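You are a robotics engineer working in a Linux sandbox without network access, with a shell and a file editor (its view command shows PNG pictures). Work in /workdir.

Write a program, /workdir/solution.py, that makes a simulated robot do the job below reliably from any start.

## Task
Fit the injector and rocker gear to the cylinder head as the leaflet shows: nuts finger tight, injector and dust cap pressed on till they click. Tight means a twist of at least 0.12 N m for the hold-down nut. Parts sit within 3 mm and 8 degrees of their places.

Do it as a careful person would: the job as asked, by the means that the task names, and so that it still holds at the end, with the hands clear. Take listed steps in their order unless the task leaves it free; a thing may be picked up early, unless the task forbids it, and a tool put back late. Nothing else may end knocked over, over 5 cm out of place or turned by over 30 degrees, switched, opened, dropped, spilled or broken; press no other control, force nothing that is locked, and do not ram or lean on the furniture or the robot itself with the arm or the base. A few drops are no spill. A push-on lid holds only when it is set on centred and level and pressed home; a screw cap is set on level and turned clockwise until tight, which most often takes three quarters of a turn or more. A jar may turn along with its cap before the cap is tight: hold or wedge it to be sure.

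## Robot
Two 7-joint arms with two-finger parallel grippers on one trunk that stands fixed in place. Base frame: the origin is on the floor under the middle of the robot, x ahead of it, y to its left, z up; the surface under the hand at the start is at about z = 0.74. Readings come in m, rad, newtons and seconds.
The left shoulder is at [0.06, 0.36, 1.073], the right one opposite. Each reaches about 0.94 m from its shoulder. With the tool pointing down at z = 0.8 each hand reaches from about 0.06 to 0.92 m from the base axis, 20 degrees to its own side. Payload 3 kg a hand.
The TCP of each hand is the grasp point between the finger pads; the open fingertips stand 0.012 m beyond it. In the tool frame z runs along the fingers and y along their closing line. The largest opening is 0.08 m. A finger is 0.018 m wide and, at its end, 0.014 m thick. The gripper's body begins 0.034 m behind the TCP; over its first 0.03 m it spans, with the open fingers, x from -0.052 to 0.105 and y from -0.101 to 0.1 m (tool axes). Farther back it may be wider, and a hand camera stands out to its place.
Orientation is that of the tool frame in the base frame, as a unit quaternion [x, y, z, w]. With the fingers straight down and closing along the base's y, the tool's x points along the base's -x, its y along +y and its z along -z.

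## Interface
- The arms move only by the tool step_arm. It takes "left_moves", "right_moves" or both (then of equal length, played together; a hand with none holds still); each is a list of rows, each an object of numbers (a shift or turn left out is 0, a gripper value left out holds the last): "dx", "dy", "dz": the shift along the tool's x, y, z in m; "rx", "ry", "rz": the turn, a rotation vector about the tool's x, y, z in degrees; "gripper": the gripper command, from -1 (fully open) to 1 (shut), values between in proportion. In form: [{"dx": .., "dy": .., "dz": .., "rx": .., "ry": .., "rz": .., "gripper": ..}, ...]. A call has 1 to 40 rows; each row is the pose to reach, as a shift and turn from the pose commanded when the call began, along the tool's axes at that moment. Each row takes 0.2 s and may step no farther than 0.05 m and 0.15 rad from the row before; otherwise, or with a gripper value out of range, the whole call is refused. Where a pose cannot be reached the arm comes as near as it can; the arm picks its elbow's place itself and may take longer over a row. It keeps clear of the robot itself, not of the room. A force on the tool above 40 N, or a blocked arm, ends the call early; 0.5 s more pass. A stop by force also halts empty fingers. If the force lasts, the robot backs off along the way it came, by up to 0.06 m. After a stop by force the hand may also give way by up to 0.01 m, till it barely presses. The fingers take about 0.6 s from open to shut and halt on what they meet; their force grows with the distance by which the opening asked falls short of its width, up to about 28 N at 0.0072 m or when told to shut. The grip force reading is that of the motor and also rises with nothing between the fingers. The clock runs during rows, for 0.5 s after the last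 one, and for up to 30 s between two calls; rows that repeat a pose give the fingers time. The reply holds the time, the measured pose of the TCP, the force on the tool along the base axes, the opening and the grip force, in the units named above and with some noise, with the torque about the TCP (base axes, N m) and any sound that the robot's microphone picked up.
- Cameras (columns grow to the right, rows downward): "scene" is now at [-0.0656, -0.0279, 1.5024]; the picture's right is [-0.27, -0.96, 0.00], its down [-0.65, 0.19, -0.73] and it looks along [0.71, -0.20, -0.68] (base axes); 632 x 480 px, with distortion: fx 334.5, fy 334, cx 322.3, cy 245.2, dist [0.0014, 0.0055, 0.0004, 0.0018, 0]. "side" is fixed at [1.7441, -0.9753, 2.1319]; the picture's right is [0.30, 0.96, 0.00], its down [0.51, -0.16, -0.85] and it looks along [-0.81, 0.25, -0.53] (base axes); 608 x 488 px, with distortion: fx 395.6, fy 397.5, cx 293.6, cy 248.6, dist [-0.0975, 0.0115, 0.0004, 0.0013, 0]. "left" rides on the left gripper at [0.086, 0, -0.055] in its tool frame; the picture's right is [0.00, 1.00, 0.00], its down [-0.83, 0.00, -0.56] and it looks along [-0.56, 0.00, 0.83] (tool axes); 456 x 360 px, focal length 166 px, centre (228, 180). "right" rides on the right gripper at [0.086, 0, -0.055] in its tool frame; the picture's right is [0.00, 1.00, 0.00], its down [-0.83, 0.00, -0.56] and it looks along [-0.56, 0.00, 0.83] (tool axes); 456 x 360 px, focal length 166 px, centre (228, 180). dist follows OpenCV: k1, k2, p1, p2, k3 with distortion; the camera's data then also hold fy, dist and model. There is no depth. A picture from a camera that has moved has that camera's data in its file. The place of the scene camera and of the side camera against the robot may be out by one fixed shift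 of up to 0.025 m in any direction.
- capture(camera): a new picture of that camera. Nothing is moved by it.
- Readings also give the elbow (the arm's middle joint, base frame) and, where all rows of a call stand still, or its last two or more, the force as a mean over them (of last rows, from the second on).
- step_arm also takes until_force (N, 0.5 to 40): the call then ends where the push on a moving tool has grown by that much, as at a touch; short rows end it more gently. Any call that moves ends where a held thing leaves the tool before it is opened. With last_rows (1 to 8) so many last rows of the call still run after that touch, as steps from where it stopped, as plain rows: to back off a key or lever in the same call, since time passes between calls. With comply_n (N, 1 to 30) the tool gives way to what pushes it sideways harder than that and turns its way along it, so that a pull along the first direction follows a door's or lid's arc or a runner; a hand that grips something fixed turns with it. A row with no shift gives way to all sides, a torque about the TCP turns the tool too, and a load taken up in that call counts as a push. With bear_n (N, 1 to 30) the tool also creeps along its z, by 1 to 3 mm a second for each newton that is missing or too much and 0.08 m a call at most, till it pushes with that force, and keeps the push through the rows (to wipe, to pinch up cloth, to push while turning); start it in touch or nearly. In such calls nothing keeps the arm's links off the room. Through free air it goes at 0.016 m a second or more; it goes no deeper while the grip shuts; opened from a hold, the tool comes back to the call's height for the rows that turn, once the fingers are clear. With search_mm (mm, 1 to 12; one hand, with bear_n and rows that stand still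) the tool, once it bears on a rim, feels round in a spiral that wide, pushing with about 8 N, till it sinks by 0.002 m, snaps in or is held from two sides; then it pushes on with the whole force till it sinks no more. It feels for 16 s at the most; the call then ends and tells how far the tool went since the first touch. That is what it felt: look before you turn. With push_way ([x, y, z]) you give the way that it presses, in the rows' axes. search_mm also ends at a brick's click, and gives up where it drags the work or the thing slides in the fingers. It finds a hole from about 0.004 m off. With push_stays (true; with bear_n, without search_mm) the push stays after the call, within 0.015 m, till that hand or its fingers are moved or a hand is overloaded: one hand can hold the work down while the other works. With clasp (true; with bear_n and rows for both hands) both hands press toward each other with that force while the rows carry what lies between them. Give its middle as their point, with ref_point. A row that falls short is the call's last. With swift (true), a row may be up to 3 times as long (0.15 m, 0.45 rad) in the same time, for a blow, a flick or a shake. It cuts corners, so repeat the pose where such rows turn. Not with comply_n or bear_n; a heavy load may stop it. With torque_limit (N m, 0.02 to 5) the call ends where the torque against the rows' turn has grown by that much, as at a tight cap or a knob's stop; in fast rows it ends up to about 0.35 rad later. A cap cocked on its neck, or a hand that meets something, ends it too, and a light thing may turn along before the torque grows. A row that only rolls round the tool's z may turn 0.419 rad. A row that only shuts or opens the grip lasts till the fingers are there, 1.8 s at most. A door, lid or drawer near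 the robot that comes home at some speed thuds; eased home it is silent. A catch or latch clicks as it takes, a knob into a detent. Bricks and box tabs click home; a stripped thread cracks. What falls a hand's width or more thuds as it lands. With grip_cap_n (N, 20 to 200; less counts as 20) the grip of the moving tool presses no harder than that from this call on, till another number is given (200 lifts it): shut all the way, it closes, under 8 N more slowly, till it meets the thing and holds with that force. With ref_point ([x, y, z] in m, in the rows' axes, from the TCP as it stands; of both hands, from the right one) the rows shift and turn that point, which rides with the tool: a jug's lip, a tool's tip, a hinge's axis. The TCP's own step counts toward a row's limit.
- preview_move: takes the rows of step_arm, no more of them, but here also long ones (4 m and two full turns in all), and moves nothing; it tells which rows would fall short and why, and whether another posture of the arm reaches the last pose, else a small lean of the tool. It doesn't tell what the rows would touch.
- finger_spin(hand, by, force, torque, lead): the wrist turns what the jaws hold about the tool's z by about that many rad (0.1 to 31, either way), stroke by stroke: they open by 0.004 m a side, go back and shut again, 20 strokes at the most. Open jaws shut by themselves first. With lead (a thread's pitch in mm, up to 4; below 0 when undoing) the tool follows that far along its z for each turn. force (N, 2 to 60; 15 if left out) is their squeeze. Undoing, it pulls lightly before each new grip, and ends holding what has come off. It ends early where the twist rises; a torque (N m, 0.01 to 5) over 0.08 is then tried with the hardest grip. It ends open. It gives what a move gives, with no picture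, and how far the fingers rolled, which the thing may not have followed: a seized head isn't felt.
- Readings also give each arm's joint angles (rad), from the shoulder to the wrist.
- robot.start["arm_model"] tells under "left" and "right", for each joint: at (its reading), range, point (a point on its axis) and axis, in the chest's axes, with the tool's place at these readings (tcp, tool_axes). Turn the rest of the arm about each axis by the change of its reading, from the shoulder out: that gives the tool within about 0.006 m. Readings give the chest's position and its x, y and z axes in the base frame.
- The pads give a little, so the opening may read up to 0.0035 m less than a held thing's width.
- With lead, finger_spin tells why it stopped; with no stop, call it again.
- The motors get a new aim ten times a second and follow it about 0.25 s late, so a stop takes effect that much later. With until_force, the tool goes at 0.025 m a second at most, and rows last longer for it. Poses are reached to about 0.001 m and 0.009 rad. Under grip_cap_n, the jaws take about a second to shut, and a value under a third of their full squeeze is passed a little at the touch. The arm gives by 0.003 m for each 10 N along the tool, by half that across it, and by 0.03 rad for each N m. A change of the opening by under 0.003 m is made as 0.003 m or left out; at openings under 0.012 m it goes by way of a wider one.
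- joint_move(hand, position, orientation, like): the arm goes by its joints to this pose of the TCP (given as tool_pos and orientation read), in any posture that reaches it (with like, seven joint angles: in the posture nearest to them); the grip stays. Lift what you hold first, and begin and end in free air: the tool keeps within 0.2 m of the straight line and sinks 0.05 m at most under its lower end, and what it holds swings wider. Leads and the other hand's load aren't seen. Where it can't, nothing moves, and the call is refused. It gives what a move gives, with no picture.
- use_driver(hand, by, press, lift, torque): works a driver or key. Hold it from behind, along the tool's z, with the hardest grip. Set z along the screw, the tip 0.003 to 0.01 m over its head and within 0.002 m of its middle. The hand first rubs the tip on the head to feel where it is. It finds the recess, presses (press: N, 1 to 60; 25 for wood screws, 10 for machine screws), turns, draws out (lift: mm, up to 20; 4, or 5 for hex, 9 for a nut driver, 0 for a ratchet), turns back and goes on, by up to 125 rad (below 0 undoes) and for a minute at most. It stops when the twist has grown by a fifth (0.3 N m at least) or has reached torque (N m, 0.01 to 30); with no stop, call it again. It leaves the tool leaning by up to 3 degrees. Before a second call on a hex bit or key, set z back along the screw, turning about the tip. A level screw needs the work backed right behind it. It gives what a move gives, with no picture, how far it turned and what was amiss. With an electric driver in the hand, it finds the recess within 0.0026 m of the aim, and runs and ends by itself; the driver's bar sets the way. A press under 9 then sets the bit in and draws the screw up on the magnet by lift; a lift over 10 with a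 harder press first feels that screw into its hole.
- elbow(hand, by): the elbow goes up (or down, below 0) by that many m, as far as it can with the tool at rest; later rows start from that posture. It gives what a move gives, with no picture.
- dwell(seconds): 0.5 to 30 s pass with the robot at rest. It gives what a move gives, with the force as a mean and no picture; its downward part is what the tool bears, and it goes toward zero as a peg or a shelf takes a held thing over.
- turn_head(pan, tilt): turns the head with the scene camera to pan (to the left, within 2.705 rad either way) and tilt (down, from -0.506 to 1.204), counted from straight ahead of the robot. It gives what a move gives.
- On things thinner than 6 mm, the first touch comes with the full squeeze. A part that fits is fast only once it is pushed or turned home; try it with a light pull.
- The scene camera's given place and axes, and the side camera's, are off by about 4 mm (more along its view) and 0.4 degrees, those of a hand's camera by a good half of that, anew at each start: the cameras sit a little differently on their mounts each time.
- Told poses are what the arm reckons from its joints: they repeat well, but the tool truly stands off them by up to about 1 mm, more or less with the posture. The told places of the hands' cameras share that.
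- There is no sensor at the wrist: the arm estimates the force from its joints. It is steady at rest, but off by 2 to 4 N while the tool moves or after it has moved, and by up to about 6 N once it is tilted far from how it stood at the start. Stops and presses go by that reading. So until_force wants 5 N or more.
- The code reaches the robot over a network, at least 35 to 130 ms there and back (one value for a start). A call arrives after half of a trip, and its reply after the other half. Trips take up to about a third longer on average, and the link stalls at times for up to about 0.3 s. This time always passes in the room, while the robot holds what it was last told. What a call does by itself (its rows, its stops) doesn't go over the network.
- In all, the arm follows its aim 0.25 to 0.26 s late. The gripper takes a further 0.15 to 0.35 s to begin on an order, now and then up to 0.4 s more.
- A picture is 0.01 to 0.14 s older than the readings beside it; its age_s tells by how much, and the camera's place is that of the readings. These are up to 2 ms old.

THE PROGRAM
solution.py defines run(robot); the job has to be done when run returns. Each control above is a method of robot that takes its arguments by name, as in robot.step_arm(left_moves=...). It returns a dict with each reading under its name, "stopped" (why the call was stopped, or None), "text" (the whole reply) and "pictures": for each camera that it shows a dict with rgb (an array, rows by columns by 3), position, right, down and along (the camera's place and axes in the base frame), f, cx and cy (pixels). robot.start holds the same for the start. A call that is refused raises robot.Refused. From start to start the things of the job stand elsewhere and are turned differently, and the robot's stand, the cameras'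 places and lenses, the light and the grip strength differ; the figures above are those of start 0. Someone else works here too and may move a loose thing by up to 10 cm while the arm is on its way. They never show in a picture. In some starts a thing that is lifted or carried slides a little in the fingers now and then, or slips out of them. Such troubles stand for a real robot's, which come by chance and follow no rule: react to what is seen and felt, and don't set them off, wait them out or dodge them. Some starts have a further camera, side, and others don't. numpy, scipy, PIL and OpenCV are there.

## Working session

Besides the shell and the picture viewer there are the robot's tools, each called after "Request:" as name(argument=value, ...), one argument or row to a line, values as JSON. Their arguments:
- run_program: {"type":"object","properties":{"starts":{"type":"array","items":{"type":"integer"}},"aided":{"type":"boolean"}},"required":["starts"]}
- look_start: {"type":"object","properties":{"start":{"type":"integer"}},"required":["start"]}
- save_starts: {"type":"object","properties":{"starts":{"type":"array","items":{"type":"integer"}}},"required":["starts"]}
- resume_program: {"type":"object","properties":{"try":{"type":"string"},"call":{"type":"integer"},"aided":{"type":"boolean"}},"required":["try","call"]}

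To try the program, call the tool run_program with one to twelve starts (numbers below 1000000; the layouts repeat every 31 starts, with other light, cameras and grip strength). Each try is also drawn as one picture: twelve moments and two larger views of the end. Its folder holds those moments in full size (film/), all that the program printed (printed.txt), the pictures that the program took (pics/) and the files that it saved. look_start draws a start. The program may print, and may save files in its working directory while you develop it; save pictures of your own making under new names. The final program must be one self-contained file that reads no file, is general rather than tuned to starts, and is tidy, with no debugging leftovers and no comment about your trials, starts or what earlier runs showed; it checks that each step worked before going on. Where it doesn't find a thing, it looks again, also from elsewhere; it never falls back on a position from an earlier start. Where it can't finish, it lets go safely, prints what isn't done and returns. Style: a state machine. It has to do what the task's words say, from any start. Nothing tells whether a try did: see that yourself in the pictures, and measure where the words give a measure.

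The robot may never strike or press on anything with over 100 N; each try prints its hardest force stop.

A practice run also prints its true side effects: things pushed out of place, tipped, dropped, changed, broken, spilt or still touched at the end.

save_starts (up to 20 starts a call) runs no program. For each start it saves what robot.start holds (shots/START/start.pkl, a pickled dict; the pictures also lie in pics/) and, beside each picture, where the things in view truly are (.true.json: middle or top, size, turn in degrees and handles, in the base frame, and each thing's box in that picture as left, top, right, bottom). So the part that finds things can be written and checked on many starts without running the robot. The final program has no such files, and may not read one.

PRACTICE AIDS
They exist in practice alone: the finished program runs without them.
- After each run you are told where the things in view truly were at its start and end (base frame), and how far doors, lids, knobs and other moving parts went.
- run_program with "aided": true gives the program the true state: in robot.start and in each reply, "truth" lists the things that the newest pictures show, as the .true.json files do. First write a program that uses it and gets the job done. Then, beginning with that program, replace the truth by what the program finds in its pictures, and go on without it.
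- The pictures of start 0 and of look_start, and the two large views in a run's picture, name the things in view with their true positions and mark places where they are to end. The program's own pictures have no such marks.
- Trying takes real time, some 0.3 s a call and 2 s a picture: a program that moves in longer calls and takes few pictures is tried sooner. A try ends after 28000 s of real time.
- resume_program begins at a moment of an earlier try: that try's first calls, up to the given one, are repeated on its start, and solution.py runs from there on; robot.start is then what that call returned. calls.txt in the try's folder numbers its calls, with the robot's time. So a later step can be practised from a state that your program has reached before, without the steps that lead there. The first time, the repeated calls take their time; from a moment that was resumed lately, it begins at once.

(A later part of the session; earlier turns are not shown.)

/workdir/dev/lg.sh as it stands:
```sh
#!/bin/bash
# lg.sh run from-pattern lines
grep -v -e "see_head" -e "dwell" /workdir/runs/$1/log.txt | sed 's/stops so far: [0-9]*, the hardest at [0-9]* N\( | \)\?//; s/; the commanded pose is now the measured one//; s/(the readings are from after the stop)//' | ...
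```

Request:
run_program(
  starts=[31,34,35,38,39,40,42,43,44,46,47,49],
  aided=true,
)

```text
start 31: the program ran to its end; ended at 1284 s after 537 calls; force stops 0; side effects: none; picture: runs/018_start31/film.png
truly, at the start (base frame, m): injector clamp middle [0.418, -0.025, 0.746], turned -102.0 degrees; valve bridge middle [0.897, -0.543, 0.747], turned 156.0 degrees; long rocker arm middle [0.658, -0.367, 0.76], turned 105.0 degrees; valve bridge middle [0.63, -0.525, 0.755], turned 73.0 degrees; short rocker arm middle [0.644, -0.455, 0.763], turned -88.0 degrees; rocker pedestal middle [0.382, -0.535, 0.761], turned 85.0 degrees; new injector middle [0.694, 0.081, 0.831], turned -90.0 degrees; dust cap middle [0.587, 0.07, 0.755], turned -174.0 degrees; hold-down nut middle [0.688, 0.199, 0.747], turned -164.0 degrees; hold-down nut middle [0.582, -0.07, 0.754], turned -115.0 degrees; hold-down nut middle [0.547, 0.192, 0.747], turned -171.0 degrees; head kit board middle [0.611, -0.466, 0.749], turned -88.0 degrees; head kit board middle [0.643, 0.027, 0.788], turned -90.0 degrees
truly, at the end (base frame, m): injector clamp middle [0.609, -0.21, 0.888], turned -90.0 degrees; valve bridge middle [0.897, -0.543, 0.747], turned 156.0 degrees; long rocker arm middle [0.658, -0.367, 0.76], turned 105.0 degrees; valve bridge middle [0.628, -0.175, 0.9], turned 90.0 degrees; short rocker arm middle [0.644, -0.455, 0.763], turned -88.0 degrees; rocker pedestal middle [0.382, -0.535, 0.761], turned 85.0 degrees; new injector middle [0.64, -0.21, 0.859], turned -105.0 degrees; dust cap middle [0.586, 0.07, 0.756], turned -174.0 degrees; hold-down nut middle [0.688, 0.199, 0.747], turned -164.0 degrees; hold-down nut middle [0.582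, -0.07, 0.754], turned -115.0 degrees; hold-down nut middle [0.574, -0.21, 0.9], turned 129.0 degrees; head kit board middle [0.611, -0.466, 0.749], turned -88.0 degrees
Setback: the nut does not lie as it did.
Setback: the fingers met something on their way to the bridge.
Setback: the bridge does not lie as it did.
Setback: the bridge does not lie as it did.
Setback: the bridge does not lie as it did.
Setback: the bridge does not lie as it did.
Setback: the bridge does not lie as it did.
Setback: the bridge does not lie as it did.
Setback: the bridge does not lie as it did.
Setback: the bridge does not lie as it did.
Setback: the bridge does not lie as it did.
Setback: the bridge does not lie as it did.
Setback: the bridge does not lie as it did.
Setback: the bridge does not lie as it did.
Not done: right bridge, pedestal, long rocker, short rocker, left rocker nut, right rocker nut, dust cap

start 34: the program ran to its end; ended at 1552 s after 565 calls; force stops 0; side effects: none; picture: runs/018_start34/film.png
truly, at the start (base frame, m): injector clamp middle [0.758, 0.171, 0.751], turned 44.0 degrees; valve bridge middle [0.405, -0.175, 0.747], turned 20.0 degrees; long rocker arm middle [0.742, -0.166, 0.762], turned -74.0 degrees; valve bridge middle [0.674, -0.471, 0.747], turned -126.0 degrees; short rocker arm middle [0.641, -0.304, 0.763], turned -179.0 degrees; rocker pedestal middle [0.539, -0.344, 0.767], turned -176.0 degrees; new injector middle [0.697, 0.295, 0.831], turned -91.0 degrees; dust cap middle [0.55, 0.185, 0.755], turned 53.0 degrees; hold-down nut middle [0.437, 0.255, 0.747], turned 149.0 degrees; hold-down nut middle [0.742, 0.388, 0.747], turned 93.0 degrees; hold-down nut middle [0.473, 0.086, 0.747], turned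 -163.0 degrees; head kit board middle [0.673, -0.266, 0.749], turned -92.0 degrees; head kit board middle [0.646, 0.241, 0.788], turned -91.0 degrees
truly, at the end (base frame, m): injector clamp middle [0.61, -0.01, 0.888], turned -90.0 degrees; valve bridge middle [0.628, 0.024, 0.9], turned -91.0 degrees; long rocker arm middle [0.689, 0.024, 0.915], turned -88.0 degrees; valve bridge middle [0.652, -0.044, 0.9], turned -90.0 degrees; short rocker arm middle [0.702, -0.044, 0.915], turned -90.0 degrees; rocker pedestal middle [0.716, -0.009, 0.883], turned -90.0 degrees; new injector middle [0.64, -0.01, 0.859], turned -120.0 degrees; dust cap middle [0.64, -0.01, 0.934], turned 49.0 degrees; hold-down nut middle [0.574, -0.01, 0.9], turned -165.0 degrees; hold-down nut middle [0.716, -0.044, 0.93], turned 135.0 degrees; hold-down nut middle [0.716, 0.024, 0.93], turned 135.0 degrees
Setback: the bridge does not lie as it did.
Setback: the long rocker is not in the fingers.

start 35: the program crashed; ended at 296 s after 175 calls; force stops 0; side effects: none; picture: runs/018_start35/film.png
truly, at the start (base frame, m): injector clamp middle [0.715, 0.078, 0.754], turned -145.0 degrees; valve bridge middle [0.541, -0.479, 0.747], turned -176.0 degrees; long rocker arm middle [0.738, -0.292, 0.762], turned -125.0 degrees; valve bridge middle [0.732, -0.405, 0.755], turned -47.0 degrees; short rocker arm middle [0.505, -0.322, 0.755], turned 33.0 degrees; rocker pedestal middle [0.624, -0.621, 0.761], turned 164.0 degrees; new injector middle [0.706, 0.188, 0.831], turned -76.0 degrees; dust cap middle [0.637, 0.104, 0.755], turned 105.0 degrees; hold-down nut middle [0.618, 0.22, 0.751], turned 1.0 degrees; hold-down nut middle [0.844, 0.183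, 0.747], turned 105.0 degrees; hold-down nut middle [0.552, -0.082, 0.747], turned -53.0 degrees
truly, at the end (base frame, m): injector clamp middle [0.715, 0.078, 0.754], turned -145.0 degrees; valve bridge middle [0.541, -0.479, 0.747], turned -176.0 degrees; long rocker arm middle [0.738, -0.292, 0.762], turned -125.0 degrees; valve bridge middle [0.732, -0.405, 0.755], turned -47.0 degrees; short rocker arm middle [0.505, -0.322, 0.755], turned 33.0 degrees; rocker pedestal middle [0.624, -0.621, 0.761], turned 164.0 degrees; new injector middle [0.473, -0.039, 0.754], turned -162.0 degrees; dust cap middle [0.637, 0.104, 0.755], turned 105.0 degrees; hold-down nut middle [0.618, 0.22, 0.751], turned 1.0 degrees; hold-down nut middle [0.844, 0.183, 0.747], turned 105.0 degrees; hold-down nut middle [0.552, -0.082, 0.747], turned -53.0 degrees; head kit board middle [0.671, 0.122, 0.788], turned -76.0 degrees
tion.py", line 1785, in g
    r = f(self, *a)
  File "solution.py", line 1507, in find_again
    self.examine(self.part.middle, lookalikes(self.part.kind))
    ~~~~~~~~~~~~^^^^^^^^^^^^^^^^^^^^^^^^^^^^^^^^^^^^^^^^^^^^^^
  File "solution.py", line 1494, in examine
    kind, fit = Scene(views, point, bodies).recognise(kinds) if views else (None, None)
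                ~~~~~~~~~~~~~~~~~~~~~~~~~~~~~~~~~~~~~^^^^^^^
  File "solution.py", line 1767, in rec
    kind, fit = _rec(self, kinds)
                ~~~~^^^^^^^^^^^^^
  File "solution.py", line 803, in recognise
    rough = [(odds, kind, self.fit(kind, frame, spread, kind.reaches)) for kind, frame, spread, odds in guesses]
                                                                                                        ^^^^^^^
  File "solution.py", line 835, in large_guesses
    frames = [frame for kind in kinds for frame in atlas.outlines(kind.shape, headings, 2, roll, FLOORS)]
                                                   ~~~~~~~~~~~~~~^^^^^^^^^^^^^^^^^^^^^^^^^^^^^^^^^^^^^^^
  File "solution.py", line 690, in outlines
    return [frame for _, frame in self.best(frames, functools.partial(self.votes, shape), count)]
                                  ~~~~~~~~~^^^^^^^^^^^^^^^^^^^^^^^^^^^^^^^^^^^^^^^^^^^^^^^^^^^^^
  File "solution.py", line 677, in best
    votes = merit_of(frame)
  File "solution.py", line 668, in votes
    return sum(self.summed(field, points[layers == layer], (lengths * wave(2 * angles))[layers == layer])
           ~~~^^^^^^^^^^^^^^^^^^^^^^^^^^^^^^^^^^^^^^^^^^^^^^^^^^^^^^^^^^^^^^^^^^^^^^^^^^^^^^^^^^^^^^^^^^^
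               for layer in np.unique(layers)
               ^^^^^^^^^^^^^^^^^^^^^^^^^^^^^^
               for field, wave in zip(self.edges(layer), (np.cos, np.sin))) / lengths.sum()
               ^^^^^^^^^^^^^^^^^^^^^^^^^^^^^^^^^^^^^^^^^^^^^^^^^^^^^^^^^^^^
  File "solution.py", line 668, in <genexpr>
    return sum(self.summed(field, points[layers == layer], (lengths * wave(2 * angles))[layers == layer])
               ~~~~~~~~~~~^^^^^^^^^^^^^^^^^^^^^^^^^^^^^^^^^^^^^^^^^^^^^^^^^^^^^^^^^^^^^^^^^^^^^^^^^^^^^^^
  File "solution.py", line 657, in summed
    cv2.scaleAdd(field[row:row + rows, column:column + columns], weight, total, total)
    ~~~~~~~~~~~~^^^^^^^^^^^^^^^^^^^^^^^^^^^^^^^^^^^^^^^^^^^^^^^^^^^^^^^^^^^^^^^^^^^^^^
cv2.error: OpenCV(4.12.0) /io/opencv/modules/core/src/matmul.dispatch.cpp:657: error: (-215:Assertion failed) src1.size == src2.size in function 'scaleAdd'

start 38: the program ran to its end; ended at 1234 s after 550 calls; force stops 0; side effects: none; picture: runs/018_start38/film.png
truly, at the start (base frame, m): injector clamp middle [0.594, 0.046, 0.754], turned -56.0 degrees; valve bridge middle [0.636, -0.288, 0.755], turned 172.0 degrees; long rocker arm middle [0.429, -0.351, 0.754], turned -173.0 degrees; valve bridge middle [0.893, -0.403, 0.747], turned 154.0 degrees; short rocker arm middle [0.46, -0.122, 0.755], turned -49.0 degrees; rocker pedestal middle [0.816, -0.168, 0.761], turned 61.0 degrees; new injector middle [0.7, 0.179, 0.831], turned -94.0 degrees; dust cap middle [0.705, 0.275, 0.748], turned 132.0 degrees; hold-down nut middle [0.432, 0.231, 0.747], turned 16.0 degrees; hold-down nut middle [0.491, -0.015, 0.747], turned 13.0 degrees; hold-down nut middle [0.729, 0.123, 0.754], turned 34.0 degrees; head kit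 board middle [0.646, 0.127, 0.788], turned -94.0 degrees; head kit board middle [0.645, -0.375, 0.749], turned -90.0 degrees
truly, at the end (base frame, m): injector clamp middle [0.609, -0.11, 0.888], turned -90.0 degrees; valve bridge middle [0.628, -0.076, 0.9], turned -91.0 degrees; long rocker arm middle [0.429, -0.351, 0.754], turned -173.0 degrees; valve bridge middle [0.893, -0.403, 0.747], turned 154.0 degrees; short rocker arm middle [0.46, -0.122, 0.755], turned -49.0 degrees; rocker pedestal middle [0.816, -0.168, 0.761], turned 61.0 degrees; new injector middle [0.64, -0.11, 0.859], turned -120.0 degrees; dust cap middle [0.752, 0.245, 0.748], turned 128.0 degrees; hold-down nut middle [0.574, -0.11, 0.9], turned 12.0 degrees; hold-down nut middle [0.491, -0.015, 0.747], turned 13.0 degrees; hold-down nut middle [0.729, 0.123, 0.754], turned 34.0 degrees; head kit board middle [0.645, -0.375, 0.749], turned -90.0 degrees
Setback: the bridge does not lie as it did.
Setback: the bridge does not lie as it did.
Setback: the bridge does not lie as it did.
Setback: the bridge does not lie as it did.
Setback: the bridge does not lie as it did.
Setback: the bridge does not lie as it did.
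Setback: the bridge does not lie as it did.
Setback: the bridge does not lie as it did.
Setback: the bridge does not lie as it did.
Setback: the bridge does not lie as it did.
Setback: the bridge does not lie as it did.
Setback: the bridge does not lie as it did.
Setback: the bridge does not lie as it did.
Not done: right bridge, pedestal, long rocker, short rocker, left rocker nut, right rocker nut, dust cap

start 39: the program ran to its end; ended at 1603 s after 839 calls; force stops 0; side effects: none; picture: runs/018_start39/film.png
truly, at the start (base frame, m): injector clamp middle [0.524, 0.3, 0.751], turned 72.0 degrees; valve bridge middle [0.663, -0.181, 0.755], turned -16.0 degrees; long rocker arm middle [0.48, 0.067, 0.754], turned -156.0 degrees; valve bridge middle [0.788, -0.228, 0.747], turned 35.0 degrees; short rocker arm middle [0.497, -0.278, 0.763], turned 92.0 degrees; rocker pedestal middle [0.49, -0.134, 0.768], turned 153.0 degrees; new injector middle [0.69, 0.345, 0.831], turned -90.0 degrees; dust cap middle [0.591, 0.451, 0.748], turned 35.0 degrees; hold-down nut middle [0.668, 0.435, 0.747], turned -1.0 degrees; hold-down nut middle [0.5, 0.407, 0.747], turned 139.0 degrees; hold-down nut middle [0.408, 0.108, 0.747], turned -43.0 degrees; head kit board middle [0.64, 0.29, 0.788], turned -90.0 degrees
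truly, at the end (base frame, m): injector clamp middle [0.609, 0.04, 0.888], turned -90.0 degrees; valve bridge middle [0.628, 0.074, 0.9], turned 89.0 degrees; long rocker arm middle [0.48, 0.067, 0.754], turned -156.0 degrees; valve bridge middle [0.652, 0.006, 0.9], turned -90.0 degrees; short rocker arm middle [0.497, -0.278, 0.763], turned 92.0 degrees; rocker pedestal middle [0.716, 0.04, 0.883], turned 89.0 degrees; new injector middle [0.64, 0.04, 0.859], turned -120.0 degrees; dust cap middle [0.591, 0.451, 0.748], turned 35.0 degrees; hold-down nut middle [0.668, 0.435, 0.747], turned -1.0 degrees; hold-down nut middle [0.5, 0.407, 0.747], turned 139.0 degrees; hold-down nut middle [0.574, 0.04, 0.9], turned 19.0 degrees; head kit board middle [0.64, 0.29, 0.788], turned -90.0 degrees; head kit board middle [0.578, -0.261, 0.749], turned -105.0 degrees
Setback: the long rocker does not lie as it did.
Setback: the long rocker does not lie as it did.
Setback: the long rocker does not lie as it did.
Setback: the long rocker does not lie as it did.
Setback: the right arm did not get there (it fell short).
Setback: the right arm did not get there (it fell short).
Setback: the right arm did not get there (it fell short).
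Setback: the right arm did not get there (it fell short).
Setback: the right arm did not get there (it fell short).
Setback: the right arm did not get there (it fell short).
Setback: the right arm did not get there (it fell short).
Setback: the right arm did not get there (it fell short).
Setback: the right arm did not get there (it fell short).
Not done: long rocker, short rocker, left rocker nut, right rocker nut, dust cap

start 40: the program ran to its end; ended at 2179 s after 1163 calls; force stops 0; side effects: none; picture: runs/018_start40/film.png
truly, at the start (base frame, m): injector clamp middle [0.677, 0.092, 0.754], turned 58.0 degrees; valve bridge middle [0.47, -0.22, 0.747], turned -151.0 degrees; long rocker arm middle [0.648, -0.54, 0.754], turned 87.0 degrees; valve bridge middle [0.81, -0.215, 0.747], turned 145.0 degrees; short rocker arm middle [0.728, -0.414, 0.763], turned 6.0 degrees; rocker pedestal middle [0.479, -0.373, 0.761], turned -77.0 degrees; new injector middle [0.69, 0.195, 0.831], turned -90.0 degrees; dust cap middle [0.71, 0.296, 0.748], turned -137.0 degrees; hold-down nut middle [0.773, 0.145, 0.747], turned -126.0 degrees; hold-down nut middle [0.711, 0.25, 0.75], turned -9.0 degrees; hold-down nut middle [0.387, 0.0, 0.747], turned 92.0 degrees; head kit board middle [0.64, 0.14, 0.788], turned -90.0 degrees; head kit board middle [0.645, -0.375, 0.749], turned -90.0 degrees
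truly, at the end (base frame, m): injector clamp middle [0.609, -0.11, 0.888], turned -90.0 degrees; valve bridge middle [0.628, -0.076, 0.9], turned -90.0 degrees; long rocker arm middle [0.648, -0.54, 0.754], turned 87.0 degrees; valve bridge middle [0.652, -0.144, 0.9], turned -90.0 degrees; short rocker arm middle [0.728, -0.414, 0.763], turned 6.0 degrees; rocker pedestal middle [0.715, -0.109, 0.883], turned -90.0 degrees; new injector middle [0.64, -0.11, 0.859], turned -120.0 degrees; dust cap middle [0.76, 0.24, 0.748], turned -140.0 degrees; hold-down nut middle [0.773, 0.145, 0.747], turned -126.0 degrees; hold-down nut middle [0.711, 0.25, 0.75], turned -9.0 degrees; hold-down nut middle [0.574, -0.11, 0.9], turned 13.0 degrees; head kit board middle [0.645, -0.375, 0.749], turned -90.0 degrees
Setback: the nut does not lie as it did.
Setback: the long rocker does not lie as it did.
Setback: the long rocker does not lie as it did.
Setback: the long rocker does not lie as it did.
Setback: the long rocker does not lie as it did.
Setback: the long rocker does not lie as it did.
Setback: the long rocker does not lie as it did.
Setback: the long rocker does not lie as it did.
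Setback: the long rocker does not lie as it did.
Setback: the long rocker does not lie as it did.
Setback: the long rocker does not lie as it did.
Setback: the long rocker does not lie as it did.
Setback: the long rocker does not lie as it did.
Setback: the long rocker does not lie as it did.
Not done: long rocker, short rocker, left rocker nut, right rocker nut, dust cap

start 42: the simulator could not run this start; take another

start 43: the simulator could not run this start; take another

start 44: the simulator could not run this start; take another

start 46: the simulator could not run this start; take another

start 47: the simulator could not run this start; take another

start 49: the program crashed; ended at 438 s after 270 calls; force stops 0; side effects: none; picture: runs/018_start49/film.png
truly, at the start (base frame, m): injector clamp middle [0.569, 0.216, 0.752], turned -162.0 degrees; valve bridge middle [0.722, -0.342, 0.747], turned 48.0 degrees; long rocker arm middle [0.625, -0.067, 0.754], turned -171.0 degrees; valve bridge middle [0.867, -0.357, 0.755], turned -147.0 degrees; short rocker arm middle [0.603, -0.257, 0.755], turned -169.0 degrees; rocker pedestal middle [0.761, -0.498, 0.768], turned 44.0 degrees; new injector middle [0.723, 0.201, 0.831], turned -94.0 degrees; dust cap middle [0.56, -0.04, 0.748], turned -170.0 degrees; hold-down nut middle [0.565, 0.133, 0.751], turned -61.0 degrees; hold-down nut middle [0.641, 0.302, 0.747], turned -32.0 degrees; hold-down nut middle [0.654, 0.259, 0.751], turned -118.0 degrees; head kit board middle [0.669, 0.15, 0.788], turned -94.0 degrees
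truly, at the end (base frame, m): injector clamp middle [0.569, 0.216, 0.752], turned -162.0 degrees; valve bridge middle [0.722, -0.342, 0.747], turned 48.0 degrees; long rocker arm middle [0.625, -0.067, 0.754], turned -171.0 degrees; valve bridge middle [0.867, -0.357, 0.755], turned -147.0 degrees; short rocker arm middle [0.603, -0.257, 0.755], turned -169.0 degrees; rocker pedestal middle [0.761, -0.498, 0.768], turned 44.0 degrees; new injector middle [0.515, -0.5, 0.754], turned -68.0 degrees; dust cap middle [0.56, -0.04, 0.748], turned -170.0 degrees; hold-down nut middle [0.565, 0.133, 0.751], turned -61.0 degrees; hold-down nut middle [0.641, 0.302, 0.747], turned -32.0 degrees; hold-down nut middle [0.654, 0.259, 0.751], turned -118.0 degrees; head kit board middle [0.871, -0.388, 0.749], turned -89.0 degrees
tion.py", line 1785, in g
    r = f(self, *a)
  File "solution.py", line 1507, in find_again
    self.examine(self.part.middle, lookalikes(self.part.kind))
    ~~~~~~~~~~~~^^^^^^^^^^^^^^^^^^^^^^^^^^^^^^^^^^^^^^^^^^^^^^
  File "solution.py", line 1494, in examine
    kind, fit = Scene(views, point, bodies).recognise(kinds) if views else (None, None)
                ~~~~~~~~~~~~~~~~~~~~~~~~~~~~~~~~~~~~~^^^^^^^
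  File "solution.py", line 1767, in rec
    kind, fit = _rec(self, kinds)
                ~~~~^^^^^^^^^^^^^
  File "solution.py", line 803, in recognise
    rough = [(odds, kind, self.fit(kind, frame, spread, kind.reaches)) for kind, frame, spread, odds in guesses]
                                                                                                        ^^^^^^^
  File "solution.py", line 835, in large_guesses
    frames = [frame for kind in kinds for frame in atlas.outlines(kind.shape, headings, 2, roll, FLOORS)]
                                                   ~~~~~~~~~~~~~~^^^^^^^^^^^^^^^^^^^^^^^^^^^^^^^^^^^^^^^
  File "solution.py", line 690, in outlines
    return [frame for _, frame in self.best(frames, functools.partial(self.votes, shape), count)]
                                  ~~~~~~~~~^^^^^^^^^^^^^^^^^^^^^^^^^^^^^^^^^^^^^^^^^^^^^^^^^^^^^
  File "solution.py", line 677, in best
    votes = merit_of(frame)
  File "solution.py", line 668, in votes
    return sum(self.summed(field, points[layers == layer], (lengths * wave(2 * angles))[layers == layer])
           ~~~^^^^^^^^^^^^^^^^^^^^^^^^^^^^^^^^^^^^^^^^^^^^^^^^^^^^^^^^^^^^^^^^^^^^^^^^^^^^^^^^^^^^^^^^^^^
               for layer in np.unique(layers)
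               ^^^^^^^^^^^^^^^^^^^^^^^^^^^^^^
               for field, wave in zip(self.edges(layer), (np.cos, np.sin))) / lengths.sum()
               ^^^^^^^^^^^^^^^^^^^^^^^^^^^^^^^^^^^^^^^^^^^^^^^^^^^^^^^^^^^^
  File "solution.py", line 668, in <genexpr>
    return sum(self.summed(field, points[layers == layer], (lengths * wave(2 * angles))[layers == layer])
               ~~~~~~~~~~~^^^^^^^^^^^^^^^^^^^^^^^^^^^^^^^^^^^^^^^^^^^^^^^^^^^^^^^^^^^^^^^^^^^^^^^^^^^^^^^
  File "solution.py", line 657, in summed
    cv2.scaleAdd(field[row:row + rows, column:column + columns], weight, total, total)
    ~~~~~~~~~~~~^^^^^^^^^^^^^^^^^^^^^^^^^^^^^^^^^^^^^^^^^^^^^^^^^^^^^^^^^^^^^^^^^^^^^^
cv2.error: OpenCV(4.12.0) /io/opencv/modules/core/src/matmul.dispatch.cpp:657: error: (-215:Assertion failed) src1.size == src2.size in function 'scaleAdd'
```

```bash
cd /workdir; free -m | head -2; for s in 35 49; do dev/lg.sh 018_start$s "pick \[injector" 9 230; grep -A6 "== align \[injector" runs/018_start$s/all.txt | cut -c1-170| head -5; done; dev/lg.sh 018_start34 "inspect \[long rocker" 32 200; grep clarity runs/018*/log.txt; ls runs/018_start42 runs/018_start43
```

```text
               total        used        free      shared  buff/cache   available
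Mem:            3984         363        2944          13         907        3620
== pick [injector] #155 t=273 cpu=63 pic 48
  #159 t=278 step_a l n=11 {'until_force': 12} pos=[705.1 188.8 883.5] F=[1.0, 2.0, -2.8] w=31.3 g=0.1  
  #160 t=280 step_a l n=1  pos=[705.1 188.7 883.4] F=[0.4, 1.7, -0.7] w=19.2 g=24.4  
  see_held injector v[48] sup 0.55  change [3.  0.7 0.1][ 0.3 -1.2  0.1] err [-0.3 -0.8 -1.9] true tilt 0 yaw -76.0
== set_down [injector] #163 t=282 cpu=63 pic 49
  see_held injector v[49] sup 0.54  change [-0.3 -0.1  0. ][-0.   0.1  0. ] err [ 0.1 -0.5 -1.8] true tilt 1 yaw -75.0
  #167 t=288 step_a l n=3 {'until_force': 9} pos=[449.5  41.8 873.1] F=[0.3, 1.0, -7.0] w=19.2 g=25.1  
  #168 t=289 step_a l n=1  pos=[449.7  41.4 872.9] F=[-0.6, 2.1, -1.2] w=27.3 g=0.1  
== find_again [injector] #169 t=290 cpu=64 pic 50
  EXC Traceback (most recent call last):
== pick [injector] #249 t=405 cpu=134 pic 78
  #253 t=412 step_a r n=11 {'until_force': 12} pos=[721.4 200.1 884.4] F=[0.5, 1.1, 2.7] w=31.4 g=0.1  
  #254 t=413 step_a r n=1  pos=[721.6 200.  884.2] F=[0.6, 0.6, 2.4] w=19.2 g=36.2  
  see_held injector v[78] sup 0.57  change [-0.4  1.   0.6][ 0.4  0.5 -0.7] err [ 0.4  0.3 -0.4] true tilt 0 yaw -94.0
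== set_down [injector] #257 t=416 cpu=134 pic 79
  see_held injector v[79] sup 0.58  change [-0.8  0.2 -0.2][ 0.1  0.4 -0.3] err [ 0.2  0.4 -0.5] true tilt 1 yaw -104.0
  #262 t=426 step_a r n=3 {'until_force': 9} pos=[ 585.9 -470.7  875.3] F=[-0.1, 1.1, -1.9] w=19.2 g=36.3  
  #263 t=427 step_a r n=1  pos=[ 585.9 -470.5  875.5] F=[-0.3, 1.7, 1.1] w=27.2 g=0.0  
== find_again [injector] #264 t=429 cpu=134 pic 80
  EXC Traceback (most recent call last):
== inspect [long rocker] #339 t=776 cpu=171 pic 82 plan right cost 9.5 pitch 12 x 0 depth 3.2 open 61 seat False lean 8
  follow d=0.5 long rocker v[82, 83] sup 0.71 moved [-0. -0.  2.][-0.2  0.4 -0. ] at [ 769.3 -158.4  748.9] lean 5 err [ 0.7 -0.1 -0.4] true tilt 5 yaw -74.0
== pick [long rocker] #345 t=793 cpu=172 pic 84
  #349 t=799 step_a r n=9 {'until_force': 12} pos=[ 769.1 -159.6  767.7] F=[0.3, 1.8, 1.4] w=61.1 g=0.0  
  #350 t=801 step_a r n=1  pos=[ 769.1 -159.5  767.9] F=[1.2, 1.5, 1.9] w=36.0 g=27.0  
  EXC Setback('the long rocker is not in the fingers')
== recover [long rocker] #350 t=801 cpu=172 pic 84
  #351 t=802 step_a r n=1  pos=[ 769.1 -159.5  767.9] F=[1.4, 1.6, 2.0] w=44.0 g=0.1  
== find_again [long rocker] #352 t=804 cpu=172 pic 84
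  recognise long rocker v[84, 85] sup 0.66 moved [ 0.7 -1.6  1.9][-0.6 -0.  -0. ] at [ 768.9 -158.3  749. ] lean 5 err [ 0.3  0.2 -0.4] true tilt 5 yaw -74.0
== choose [long rocker] #358 t=814 cpu=178 pic 86
== inspect [long rocker] #358 t=814 cpu=185 pic 86 plan right cost 9.8 pitch -4 x 0 depth 3.2 open 80 seat False lean 3
  follow d=0.3 long rocker v[86, 87] sup 0.65 moved [ 0.4 -1.8  1.7][ 0.4 -0.   0. ] at [ 768.8 -158.5  748.9] lean 5 err [ 0.1 -0.3 -0.6] true tilt 5 yaw -74.0
== pick [long rocker] #364 t=842 cpu=186 pic 88
  #366 t=846 step_a r n=9 {'until_force': 12} pos=[ 767.3 -160.   767.7] F=[1.2, 0.2, 2.4] w=80.0 g=0.1  
  #367 t=848 step_a r n=1  pos=[ 767.4 -160.   767.8] F=[1.5, 1.1, 1.8] w=35.1 g=27.3  
  see_held long rocker v[88] sup 0.18 SLID change [-1.4 -0.2  2.1][0.5 8.  1.5] err [ 2.6 17.4  6.9] true tilt 6 yaw -79.0
== set_down [long rocker] #370 t=851 cpu=186 pic 89
  see_held long rocker v[89] sup 0.13  change [-0.2  0.1  0. ][ 0.   0.2 -0.1] err [17.6 -3.3  5.1] true tilt 9 yaw -172.0
  #374 t=860 step_a r n=3 {'until_force': 9} pos=[385.9 -72.9 760.7] F=[1.8, 0.8, 4.7] w=35.1 g=27.1  
  #375 t=862 step_a r n=1  pos=[385.7 -73.1 760.8] F=[1.6, 2.5, 2.5] w=40.1 g=0.1  
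== find_again [long rocker] #376 t=863 cpu=186 pic 90
  recognise long rocker v[90, 91] sup 0.65 moved [-0.   0.   0.4][ 0.4 -0.2  0. ] at [384.7 -74.6 741.2] lean 5 err [-0.1 -0.1 -0.1] true tilt 5 yaw -172.0
== choose [long rocker] #382 t=871 cpu=191 pic 92
== inspect [long rocker] #382 t=871 cpu=191 pic 92 plan left cost 0.5 pitch 0 x 0 depth 3.2 open 44 seat True lean 5
  follow d=1.3 long rocker v[92, 93] sup 0.62 moved [-0.  -0.  -0.6][ 0.5 -0.  -0. ] at [384.  -74.1 740.2] lean 5 err [-0.7  0.3 -1.1] true tilt 5 yaw -172.0
== pick [long rocker] #390 t=892 cpu=191 pic 94
  #393 t=897 step_a l n=9 {'until_force': 12} pos=[384.  -72.1 759.1] F=[0.2, 0.5, -0.3] w=44.5 g=0.1  
  #394 t=898 step_a l n=1  pos=[383.8 -72.6 759. ] F=[-0.4, 0.0, -0.1] w=33.1 g=27.2  
  see_held long rocker v[94] sup 0.65  change [0.1 0.3 0.1][ 0.  -0.   0.2] err [-0.7 -0.1 -0.7] true tilt 5 yaw -172.0
== align [long rocker] #397 t=901 cpu=191 pic 95
  see_held long rocker v[95] sup 0.64  change [ 0.6 -0.   0.2][-0.1  0.   0. ] err [ 0.3 -0.6 -1.1] true tilt 0 yaw -90.0
  see_held long rocker v[96] sup 0.63  change [ 0.4 -0.  -0. ][-0.   0.1 -0. ] err [ 0.7 -0.2 -1.1] true tilt 0 yaw -90.0
runs/018_start31/log.txt:  clarity [np.float64(0.61), np.float64(0.61)]
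runs/018_start34/log.txt:  clarity [np.float64(0.7), np.float64(0.71)]
runs/018_start35/log.txt:  clarity [np.float64(0.67), np.float64(0.64)]
runs/018_start38/log.txt:  clarity [np.float64(0.66), np.float64(0.68)]
runs/018_start39/log.txt:  clarity [np.float64(0.55), np.float64(0.64)]
runs/018_start40/log.txt:  clarity [np.float64(0.67), np.float64(0.57)]
runs/018_start42/log.txt:  clarity [np.float64(0.67), np.float64(0.67)]
runs/018_start43/log.txt:  clarity [np.float64(0.67), np.float64(0.53)]
runs/018_start44/log.txt:  clarity [np.float64(0.66), np.float64(0.67)]
runs/018_start46/log.txt:  clarity [np.float64(0.63), np.float64(0.57)]
runs/018_start47/log.txt:  clarity [np.float64(0.65), np.float64(0.63)]
runs/018_start49/log.txt:  clarity [np.float64(0.66), np.float64(0.56)]
runs/018_start42:
all.txt
fits.pkl
log.txt
pics
printed.txt
snap_000.pkl
snap_001.pkl
snap_002.pkl
snap_003.pkl
snap_004.pkl
snap_005.pkl
snap_006.pkl
snap_007.pkl
snap_008.pkl
snap_009.pkl
snap_010.pkl
snap_011.pkl
snap_012.pkl
snap_013.pkl
snap_014.pkl
snap_015.pkl
snap_016.pkl
snap_017.pkl
snap_018.pkl
snap_019.pkl
snap_020.pkl
snap_021.pkl
snap_022.pkl
snap_023.pkl
snap_024.pkl
snap_025.pkl
snap_026.pkl
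snap_027.pkl
snap_028.pkl
snap_029.pkl
snap_030.pkl
snap_031.pkl
snap_032.pkl
snap_033.pkl
snap_034.pkl
snap_035.pkl
snap_036.pkl
snap_037.pkl
snap_038.pkl
snap_039.pkl
snap_040.pkl
snap_041.pkl
snap_042.pkl
snap_043.pkl
snap_044.pkl
snap_045.pkl
snap_046.pkl
snap_047.pkl
snap_048.pkl
snap_049.pkl
snap_050.pkl
snap_051.pkl
snap_052.pkl
snap_053.pkl
snap_054.pkl
snap_055.pkl
solution.py
state_0032.pkl
state_0064.pkl
state_0144.pkl
state_0150.pkl
state_0158.pkl
state_0169.pkl
state_0171.pkl
state_0172.pkl
state_0175.pkl
state_0177.pkl
state_0183.pkl
state_0191.pkl
state_0200.pkl
state_0201.pkl
state_0203.pkl
state_0205.pkl

runs/018_start43:
all.txt
fits.pkl
log.txt
pics
printed.txt
snap_000.pkl
snap_001.pkl
snap_002.pkl
snap_003.pkl
snap_004.pkl
snap_005.pkl
snap_006.pkl
snap_007.pkl
snap_008.pkl
snap_009.pkl
snap_010.pkl
snap_011.pkl
snap_012.pkl
snap_013.pkl
snap_014.pkl
snap_015.pkl
snap_016.pkl
snap_017.pkl
snap_018.pkl
snap_019.pkl
snap_020.pkl
snap_021.pkl
snap_022.pkl
snap_023.pkl
snap_024.pkl
snap_025.pkl
snap_026.pkl
snap_027.pkl
snap_028.pkl
snap_029.pkl
snap_030.pkl
snap_031.pkl
snap_032.pkl
snap_033.pkl
snap_034.pkl
snap_035.pkl
snap_036.pkl
snap_037.pkl
snap_038.pkl
snap_039.pkl
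snap_040.pkl
snap_041.pkl
snap_042.pkl
snap_043.pkl
snap_044.pkl
snap_045.pkl
snap_046.pkl
snap_047.pkl
snap_048.pkl
snap_049.pkl
snap_050.pkl
snap_051.pkl
snap_052.pkl
snap_053.pkl
snap_054.pkl
snap_055.pkl
snap_056.pkl
snap_057.pkl
snap_058.pkl
snap_059.pkl
snap_060.pkl
snap_061.pkl
snap_062.pkl
snap_063.pkl
snap_064.pkl
snap_065.pkl
snap_066.pkl
snap_067.pkl
snap_068.pkl
snap_069.pkl
snap_070.pkl
snap_071.pkl
snap_072.pkl
snap_073.pkl
snap_074.pkl
snap_075.pkl
snap_076.pkl
snap_077.pkl
snap_078.pkl
snap_079.pkl
snap_080.pkl
snap_081.pkl
snap_082.pkl
snap_083.pkl
snap_084.pkl
snap_085.pkl
snap_086.pkl
snap_087.pkl
snap_088.pkl
snap_089.pkl
snap_090.pkl
snap_091.pkl
snap_092.pkl
snap_093.pkl
snap_094.pkl
snap_095.pkl
snap_096.pkl
snap_097.pkl
snap_098.pkl
snap_099.pkl
snap_100.pkl
snap_101.pkl
snap_102.pkl
snap_103.pkl
snap_104.pkl
snap_105.pkl
solution.py
state_0032.pkl
state_0065.pkl
state_0177.pkl
state_0208.pkl
state_0214.pkl
state_0220.pkl
state_0228.pkl
state_0236.pkl
state_0237.pkl
state_0238.pkl
state_0241.pkl
state_0243.pkl
state_0250.pkl
state_0258.pkl
state_0267.pkl
state_0268.pkl
state_0271.pkl
state_0273.pkl
state_0279.pkl
state_0285.pkl
state_0317.pkl
state_0323.pkl
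state_0355.pkl
state_0361.pkl
```

```bash
cd /workdir && for s in 31 34 35 38 39 40 42 43 44 46 47 49; do echo $s $(stat -c %y runs/018_start$s/snap_000.pkl | cut -c12-19) $(stat -c %y runs/018_start$s/all.txt| cut -c12-19) $(grep "^==" runs/018_start$s/log.txt | tail -1 | cut -c1-90); done; cat runs/018_start42/printed.txt | tail -3; dmesg 2>/dev/null | tail -3; cat /sys/fs/cgroup/memory.events 2>/dev/null
```

```text
31 08:15:47 08:55:13 == give_up [right bridge] #537 t=1284 cpu=374 pic 143
34 08:15:50 08:58:21 == finish [] #563 t=1546 cpu=198 pic 123
35 08:15:51 08:23:02 == find_again [injector] #169 t=290 cpu=64 pic 50
38 08:15:48 08:53:55 == give_up [right bridge] #550 t=1234 cpu=314 pic 152
39 08:15:08 08:57:27 == give_up [long rocker] #839 t=1603 cpu=257 pic 233
40 08:15:08 09:07:46 == give_up [long rocker] #1163 t=2178 cpu=447 pic 347
42 08:16:28 08:24:38 == inspect [clamp nut] #205 t=343 cpu=69 pic 56 plan left cost 0.5 pitch 0 x 0 depth 3.2 o
43 08:16:33 08:39:41 == choose [clamp nut] #361 t=637 cpu=143 pic 106
44 08:16:26 08:24:37 == find_parts [injector] #206 t=364 cpu=70 pic 64
46 08:15:08 08:39:39 == find_again [pedestal] #319 t=682 cpu=127 pic 78
47 08:15:08 08:25:30 == tighten [clamp nut] #210 t=338 cpu=61 pic 57
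49 08:16:34 08:37:11 == find_again [injector] #264 t=429 cpu=134 pic 80
```

```bash
cd /workdir && dev/lg.sh 018_start31 "inspect \[right bridge" 22 210; echo; dev/lg.sh 018_start38 "inspect \[right bridge" 9 210; echo; dev/lg.sh 018_start40 "inspect \[long rocker" 9 210;
```

```text
== inspect [right bridge] #358 t=770 cpu=201 pic 93 plan right cost 14.6 pitch -24 x 0 depth 1.2 open 80 seat False lean 24
  follow d=0.4 bridge v[93, 94] sup 0.56 moved [-1.6  0.6  0.8][-0. -0.  0.] at [ 896.8 -543.7  740.8] lean 0 err [-0.2 -0.7  0.9] true tilt 0 yaw 156.0
== pick [right bridge] #365 t=792 cpu=201 pic 95
  #368 t=796 step_a r n=6 {'until_force': 12} pos=[ 891.1 -541.7  767. ] F=[-1.0, 0.2, 1.3] w=80.0 g=0.1  
  EXC Setback('the fingers met something on their way to the bridge')
== recover [right bridge] #368 t=796 cpu=201 pic 95
== find_again [right bridge] #368 t=796 cpu=201 pic 95
  recognise bridge v[95, 96] sup 0.57 moved [ 1.9 -0.8  0.8][ 0.  -0.  -0.2] at [ 897.  -543.6  740.8] lean 0 err [ 0.  -0.6  0.9] true tilt 0 yaw 156.0
== choose [right bridge] #376 t=812 cpu=202 pic 97
== inspect [right bridge] #376 t=812 cpu=215 pic 97 plan right cost 15.7 pitch 24 x 0 depth 1.2 open 80 seat False lean 24
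  follow d=1.1 bridge v[97, 98] sup 0.42 moved [-0.1  0.1  0.1][-0.  0.  0.] at [ 896.7 -542.9  740.1] lean 0 err [-0.3  0.1  0.2] true tilt 0 yaw 156.0
  EXC Setback('the bridge does not lie as it did')
== recover [right bridge] #383 t=839 cpu=215 pic 99
== find_again [right bridge] #383 t=839 cpu=215 pic 99
  recognise bridge v[99, 100] sup 0.54 moved [ 0.3 -0.   0.8][ 0.  -0.  -1.1] at [ 897.2 -543.7  740.8] lean 0 err [ 0.2 -0.7  0.9] true tilt 0 yaw 156.0
== choose [right bridge] #390 t=851 cpu=216 pic 101
== inspect [right bridge] #390 t=851 cpu=229 pic 101 plan right cost 15.7 pitch 24 x 0 depth 1.2 open 80 seat False lean 24
  follow d=0.8 bridge v[101, 102] sup 0.44 moved [-0.1  0.1  0.3][-0.   0.  -0.1] at [ 896.9 -543.2  740.3] lean 0 err [-0.1 -0.2  0.4] true tilt 0 yaw 156.0
  EXC Setback('the bridge does not lie as it did')
== recover [right bridge] #397 t=884 cpu=230 pic 103
== find_again [right bridge] #397 t=884 cpu=230 pic 103
  recognise bridge v[103, 104] sup 0.54 moved [ 0.3 -0.   0.9][ 0.  -0.  -0.7] at [ 897.1 -543.6  740.9] lean 0 err [ 0.1 -0.6  1. ] true tilt 0 yaw 156.0
== choose [right bridge] #404 t=896 cpu=231 pic 105

== inspect [right bridge] #388 t=831 cpu=217 pic 102 plan right cost 12.2 pitch -4 x -20 depth -1.0 open 29 seat False lean 11
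  follow d=0.9 bridge v[102, 103] sup 0.50 moved [-0.1 -0.1 -0.1][0. 0. 0.] at [ 892.4 -403.5  739.9] lean 0 err [-0.6 -0.5  0. ] true tilt 0 yaw 154.0
  EXC Setback('the bridge does not lie as it did')
== recover [right bridge] #394 t=854 cpu=217 pic 104
== find_again [right bridge] #394 t=854 cpu=217 pic 104
  recognise bridge v[104, 105] sup 0.57 moved [-0.4 -0.2 -0.7][ 0.  -0.  -0.2] at [ 892.9 -403.   739.3] lean 0 err [-0.1  0.  -0.6] true tilt 0 yaw 154.0
== choose [right bridge] #401 t=869 cpu=218 pic 106
== inspect [right bridge] #401 t=869 cpu=225 pic 106 plan right cost 12.2 pitch -4 x -20 depth -1.0 open 29 seat False lean 11
  follow d=0.8 bridge v[106, 107] sup 0.52 moved [-0.1 -0.1 -0. ][ 0. -0.  0.] at [ 892.8 -403.5  740. ] lean 0 err [-0.2 -0.5  0.1] true tilt 0 yaw 154.0
  EXC Setback('the bridge does not lie as it did')

== inspect [long rocker] #332 t=657 cpu=126 pic 81 plan right cost 0.9 pitch 0 x 0 depth 3.2 open 44 seat True lean 6
  follow d=0.8 long rocker v[81, 82] sup 0.42 moved [-0.   0.  -0.6][-0.7 -0.3 -0.1] at [ 620.3 -538.1  740.3] lean 5 err [-0.   1.3 -1. ] true tilt 5 yaw 87.0
  EXC Setback('the long rocker does not lie as it did')
== recover [long rocker] #338 t=674 cpu=170 pic 83
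== find_again [long rocker] #338 t=674 cpu=170 pic 83
  recognise long rocker v[83, 84] sup 0.43 moved [ 0.  -0.  -0.1][-0.   0.2  0. ] at [ 620.2 -538.4  741. ] lean 5 err [-0.1  0.8 -0.5] true tilt 5 yaw 87.0
== survey [long rocker] #344 t=741 cpu=175 pic 85
== find_parts [long rocker] #376 t=794 cpu=176 pic 95
  recognise long rocker v[95, 96] sup 0.42 moved [-0.1  0.  -0.1][-0.5  0.3  0.2] at [ 620.1 -538.5  741.1] lean 5 err [-0.1  0.9 -0.5] true tilt 5 yaw 87.0
== choose [long rocker] #382 t=805 cpu=182 pic 97
```

```bash
cd /workdir && dev/lg.sh 018_start39 "inspect \[long rocker" 10 210; grep -B8 -m1 "did not get there" runs/018_start39/all.txt | cut -c1-330; grep -B5 -m1 "met something" runs/018_start31/all.txt | cut -c1-250
```

```text
== inspect [long rocker] #321 t=629 cpu=117 pic 78 plan left cost 4.6 pitch -4 x -50 depth 3.2 open 33 seat True lean 9
  follow d=1.0 long rocker v[78, 79] sup 0.39 moved [ 1.7  0.2 -0.2][-0.1 -0.8  0.5] at [490.   40.7 741. ] lean 6 err [-1.5 -0.9 -0.6] true tilt 5 yaw -156.0
  EXC Setback('the long rocker does not lie as it did')
== recover [long rocker] #328 t=642 cpu=117 pic 80
== find_again [long rocker] #328 t=642 cpu=117 pic 80
  recognise long rocker v[80, 81] sup 0.41 moved [0.  0.3 1. ][ 0.9  0.1 -0.9] at [489.4  41.8 741.7] lean 4 err [-1.7 -0.   0.7] true tilt 5 yaw -156.0
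== survey [long rocker] #334 t=651 cpu=122 pic 82
== find_parts [long rocker] #366 t=769 cpu=166 pic 92
  recognise long rocker v[92, 93] sup 0.53 moved [0.  0.  0.4][ 0.7 -0.3 -0.1] at [491.   41.7 741.3] lean 5 err [-0.3 -0.1  0. ] true tilt 5 yaw -156.0
== choose [long rocker] #372 t=781 cpu=174 pic 94
== inspect [long rocker] #372 t=781 cpu=176 pic 94 plan left cost 4.6 pitch -4 x -50 depth 3.2 open 33 seat True lean 9
    #517 t=1080.0 r n=8 last=[0.0, 240.0, 0.0, 0.0, 0.0, 0.0, -1.0] pos=[ 760.3 -380.4 1049.6] F=[0.0, 2.8, -0.1] w=79.9 q=[2.306, -0.923, -1.866, 1.368, -0.876, 1.468, 0.396]
    #520 t=1084.2 r n=9 last=[290.0, 0.0, 0.0, 0.0, 0.0, 0.0, -1.0] pos=[ 470.6 -380.  1050.3] F=[0.0, 1.5, -0.9] w=79.9 q=[1.203, -0.92, -1.08, 2.471, -0.812, 1.326, 0.602]
    #523 t=1088.3 r n=8 last=[0.0, 250.0, 0.0, -0.0, 0.0, -0.0, -1.0] pos=[ 470.5 -129.6 1049.9] F=[0.4, 2.0, -1.4] w=79.9 q=[1.759, -0.536, -1.148, 2.327, -0.546, 1.119, 0.93]
    #526 t=1092.6 r n=9 last=[-290.0, -0.0, 0.0, 0.0, 0.0, 0.0, -1.0] pos=[ 760.7 -130.5 1049.5] F=[0.0, 1.2, -0.1] w=79.9 q=[2.861, -0.92, -2.077, 1.133, -0.773, 1.482, 0.639]
== find_parts [long rocker] #528 t=1094 cpu=228 pic 144
    #529 t=1100.5 r n=14 last=[309.2, 180.6, 217.0, -0.0, 0.0, -30.0, -1.0] pos=[450.5  50.6 832.5] F=[-1.0, 2.2, 1.1] w=79.9 q=[2.859, -0.939, -2.0, 2.068, -1.122, 0.958, 0.977]
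    #532 t=1104.1 r n=14 last=[-67.8, 58.9, -19.7, 10.5, 18.1, -59.4, -1.0] pos=[461.6  78.7 880.1] F=[0.7, 1.4, 1.2] w=79.9 q=[2.857, -1.463, -1.587, 1.871, -1.473, 1.642, 0.709]
    #533 t=1105.0 r n=8 last=[-57.5, 24.3, 20.7, 4.6, 12.8, -39.8, 0] pos=[462.6  78.1 880. ] F=[0.5, 2.4, 0.5] w=79.9 q=[2.855, -1.463, -1.587, 1.871, -1.473, 1.641, 0.709]
  EXC Setback('the right arm did not get there (it fell short)')
  follow d=0.4 bridge v[93, 94] sup 0.56 moved [-1.6  0.6  0.8][-0. -0.  0.] at [ 896.8 -543.7  740.8] lean 0 err [-0.2 -0.7  0.9] true tilt 0 yaw 156.0
== pick [right bridge] #365 t=792 cpu=201 pic 95
    #366 t=793.7 r n=1 last=[0.3, -0.2, -0.2, -0.1, -0.0, -0.3, 0] pos=[ 893.5 -541.8  783.7] F=[-1.1, 0.0, 1.5] w=80.0 q=[-2.859, -1.679, 1.796, 0.801, 1.545, 0.918, -0.122]
    #367 t=794.6 r n=1 last=[0.3, -0.2, -0.2, 0.0, -0.0, -0.1, 0] pos=[ 892.5 -542.3  783.8] F=[-0.9, 0.1, 1.5] w=80.0 q=[-2.852, -1.676, 1.798, 0.815, 1.548, 0.918, -0.131]
  #368 t=796 step_a r n=6 {'until_force': 12} pos=[ 891.1 -541.7  767. ] F=[-1.0, 0.2, 1.3] w=80.0 g=0.1  
  EXC Setback('the fingers met something on their way to the bridge')
```

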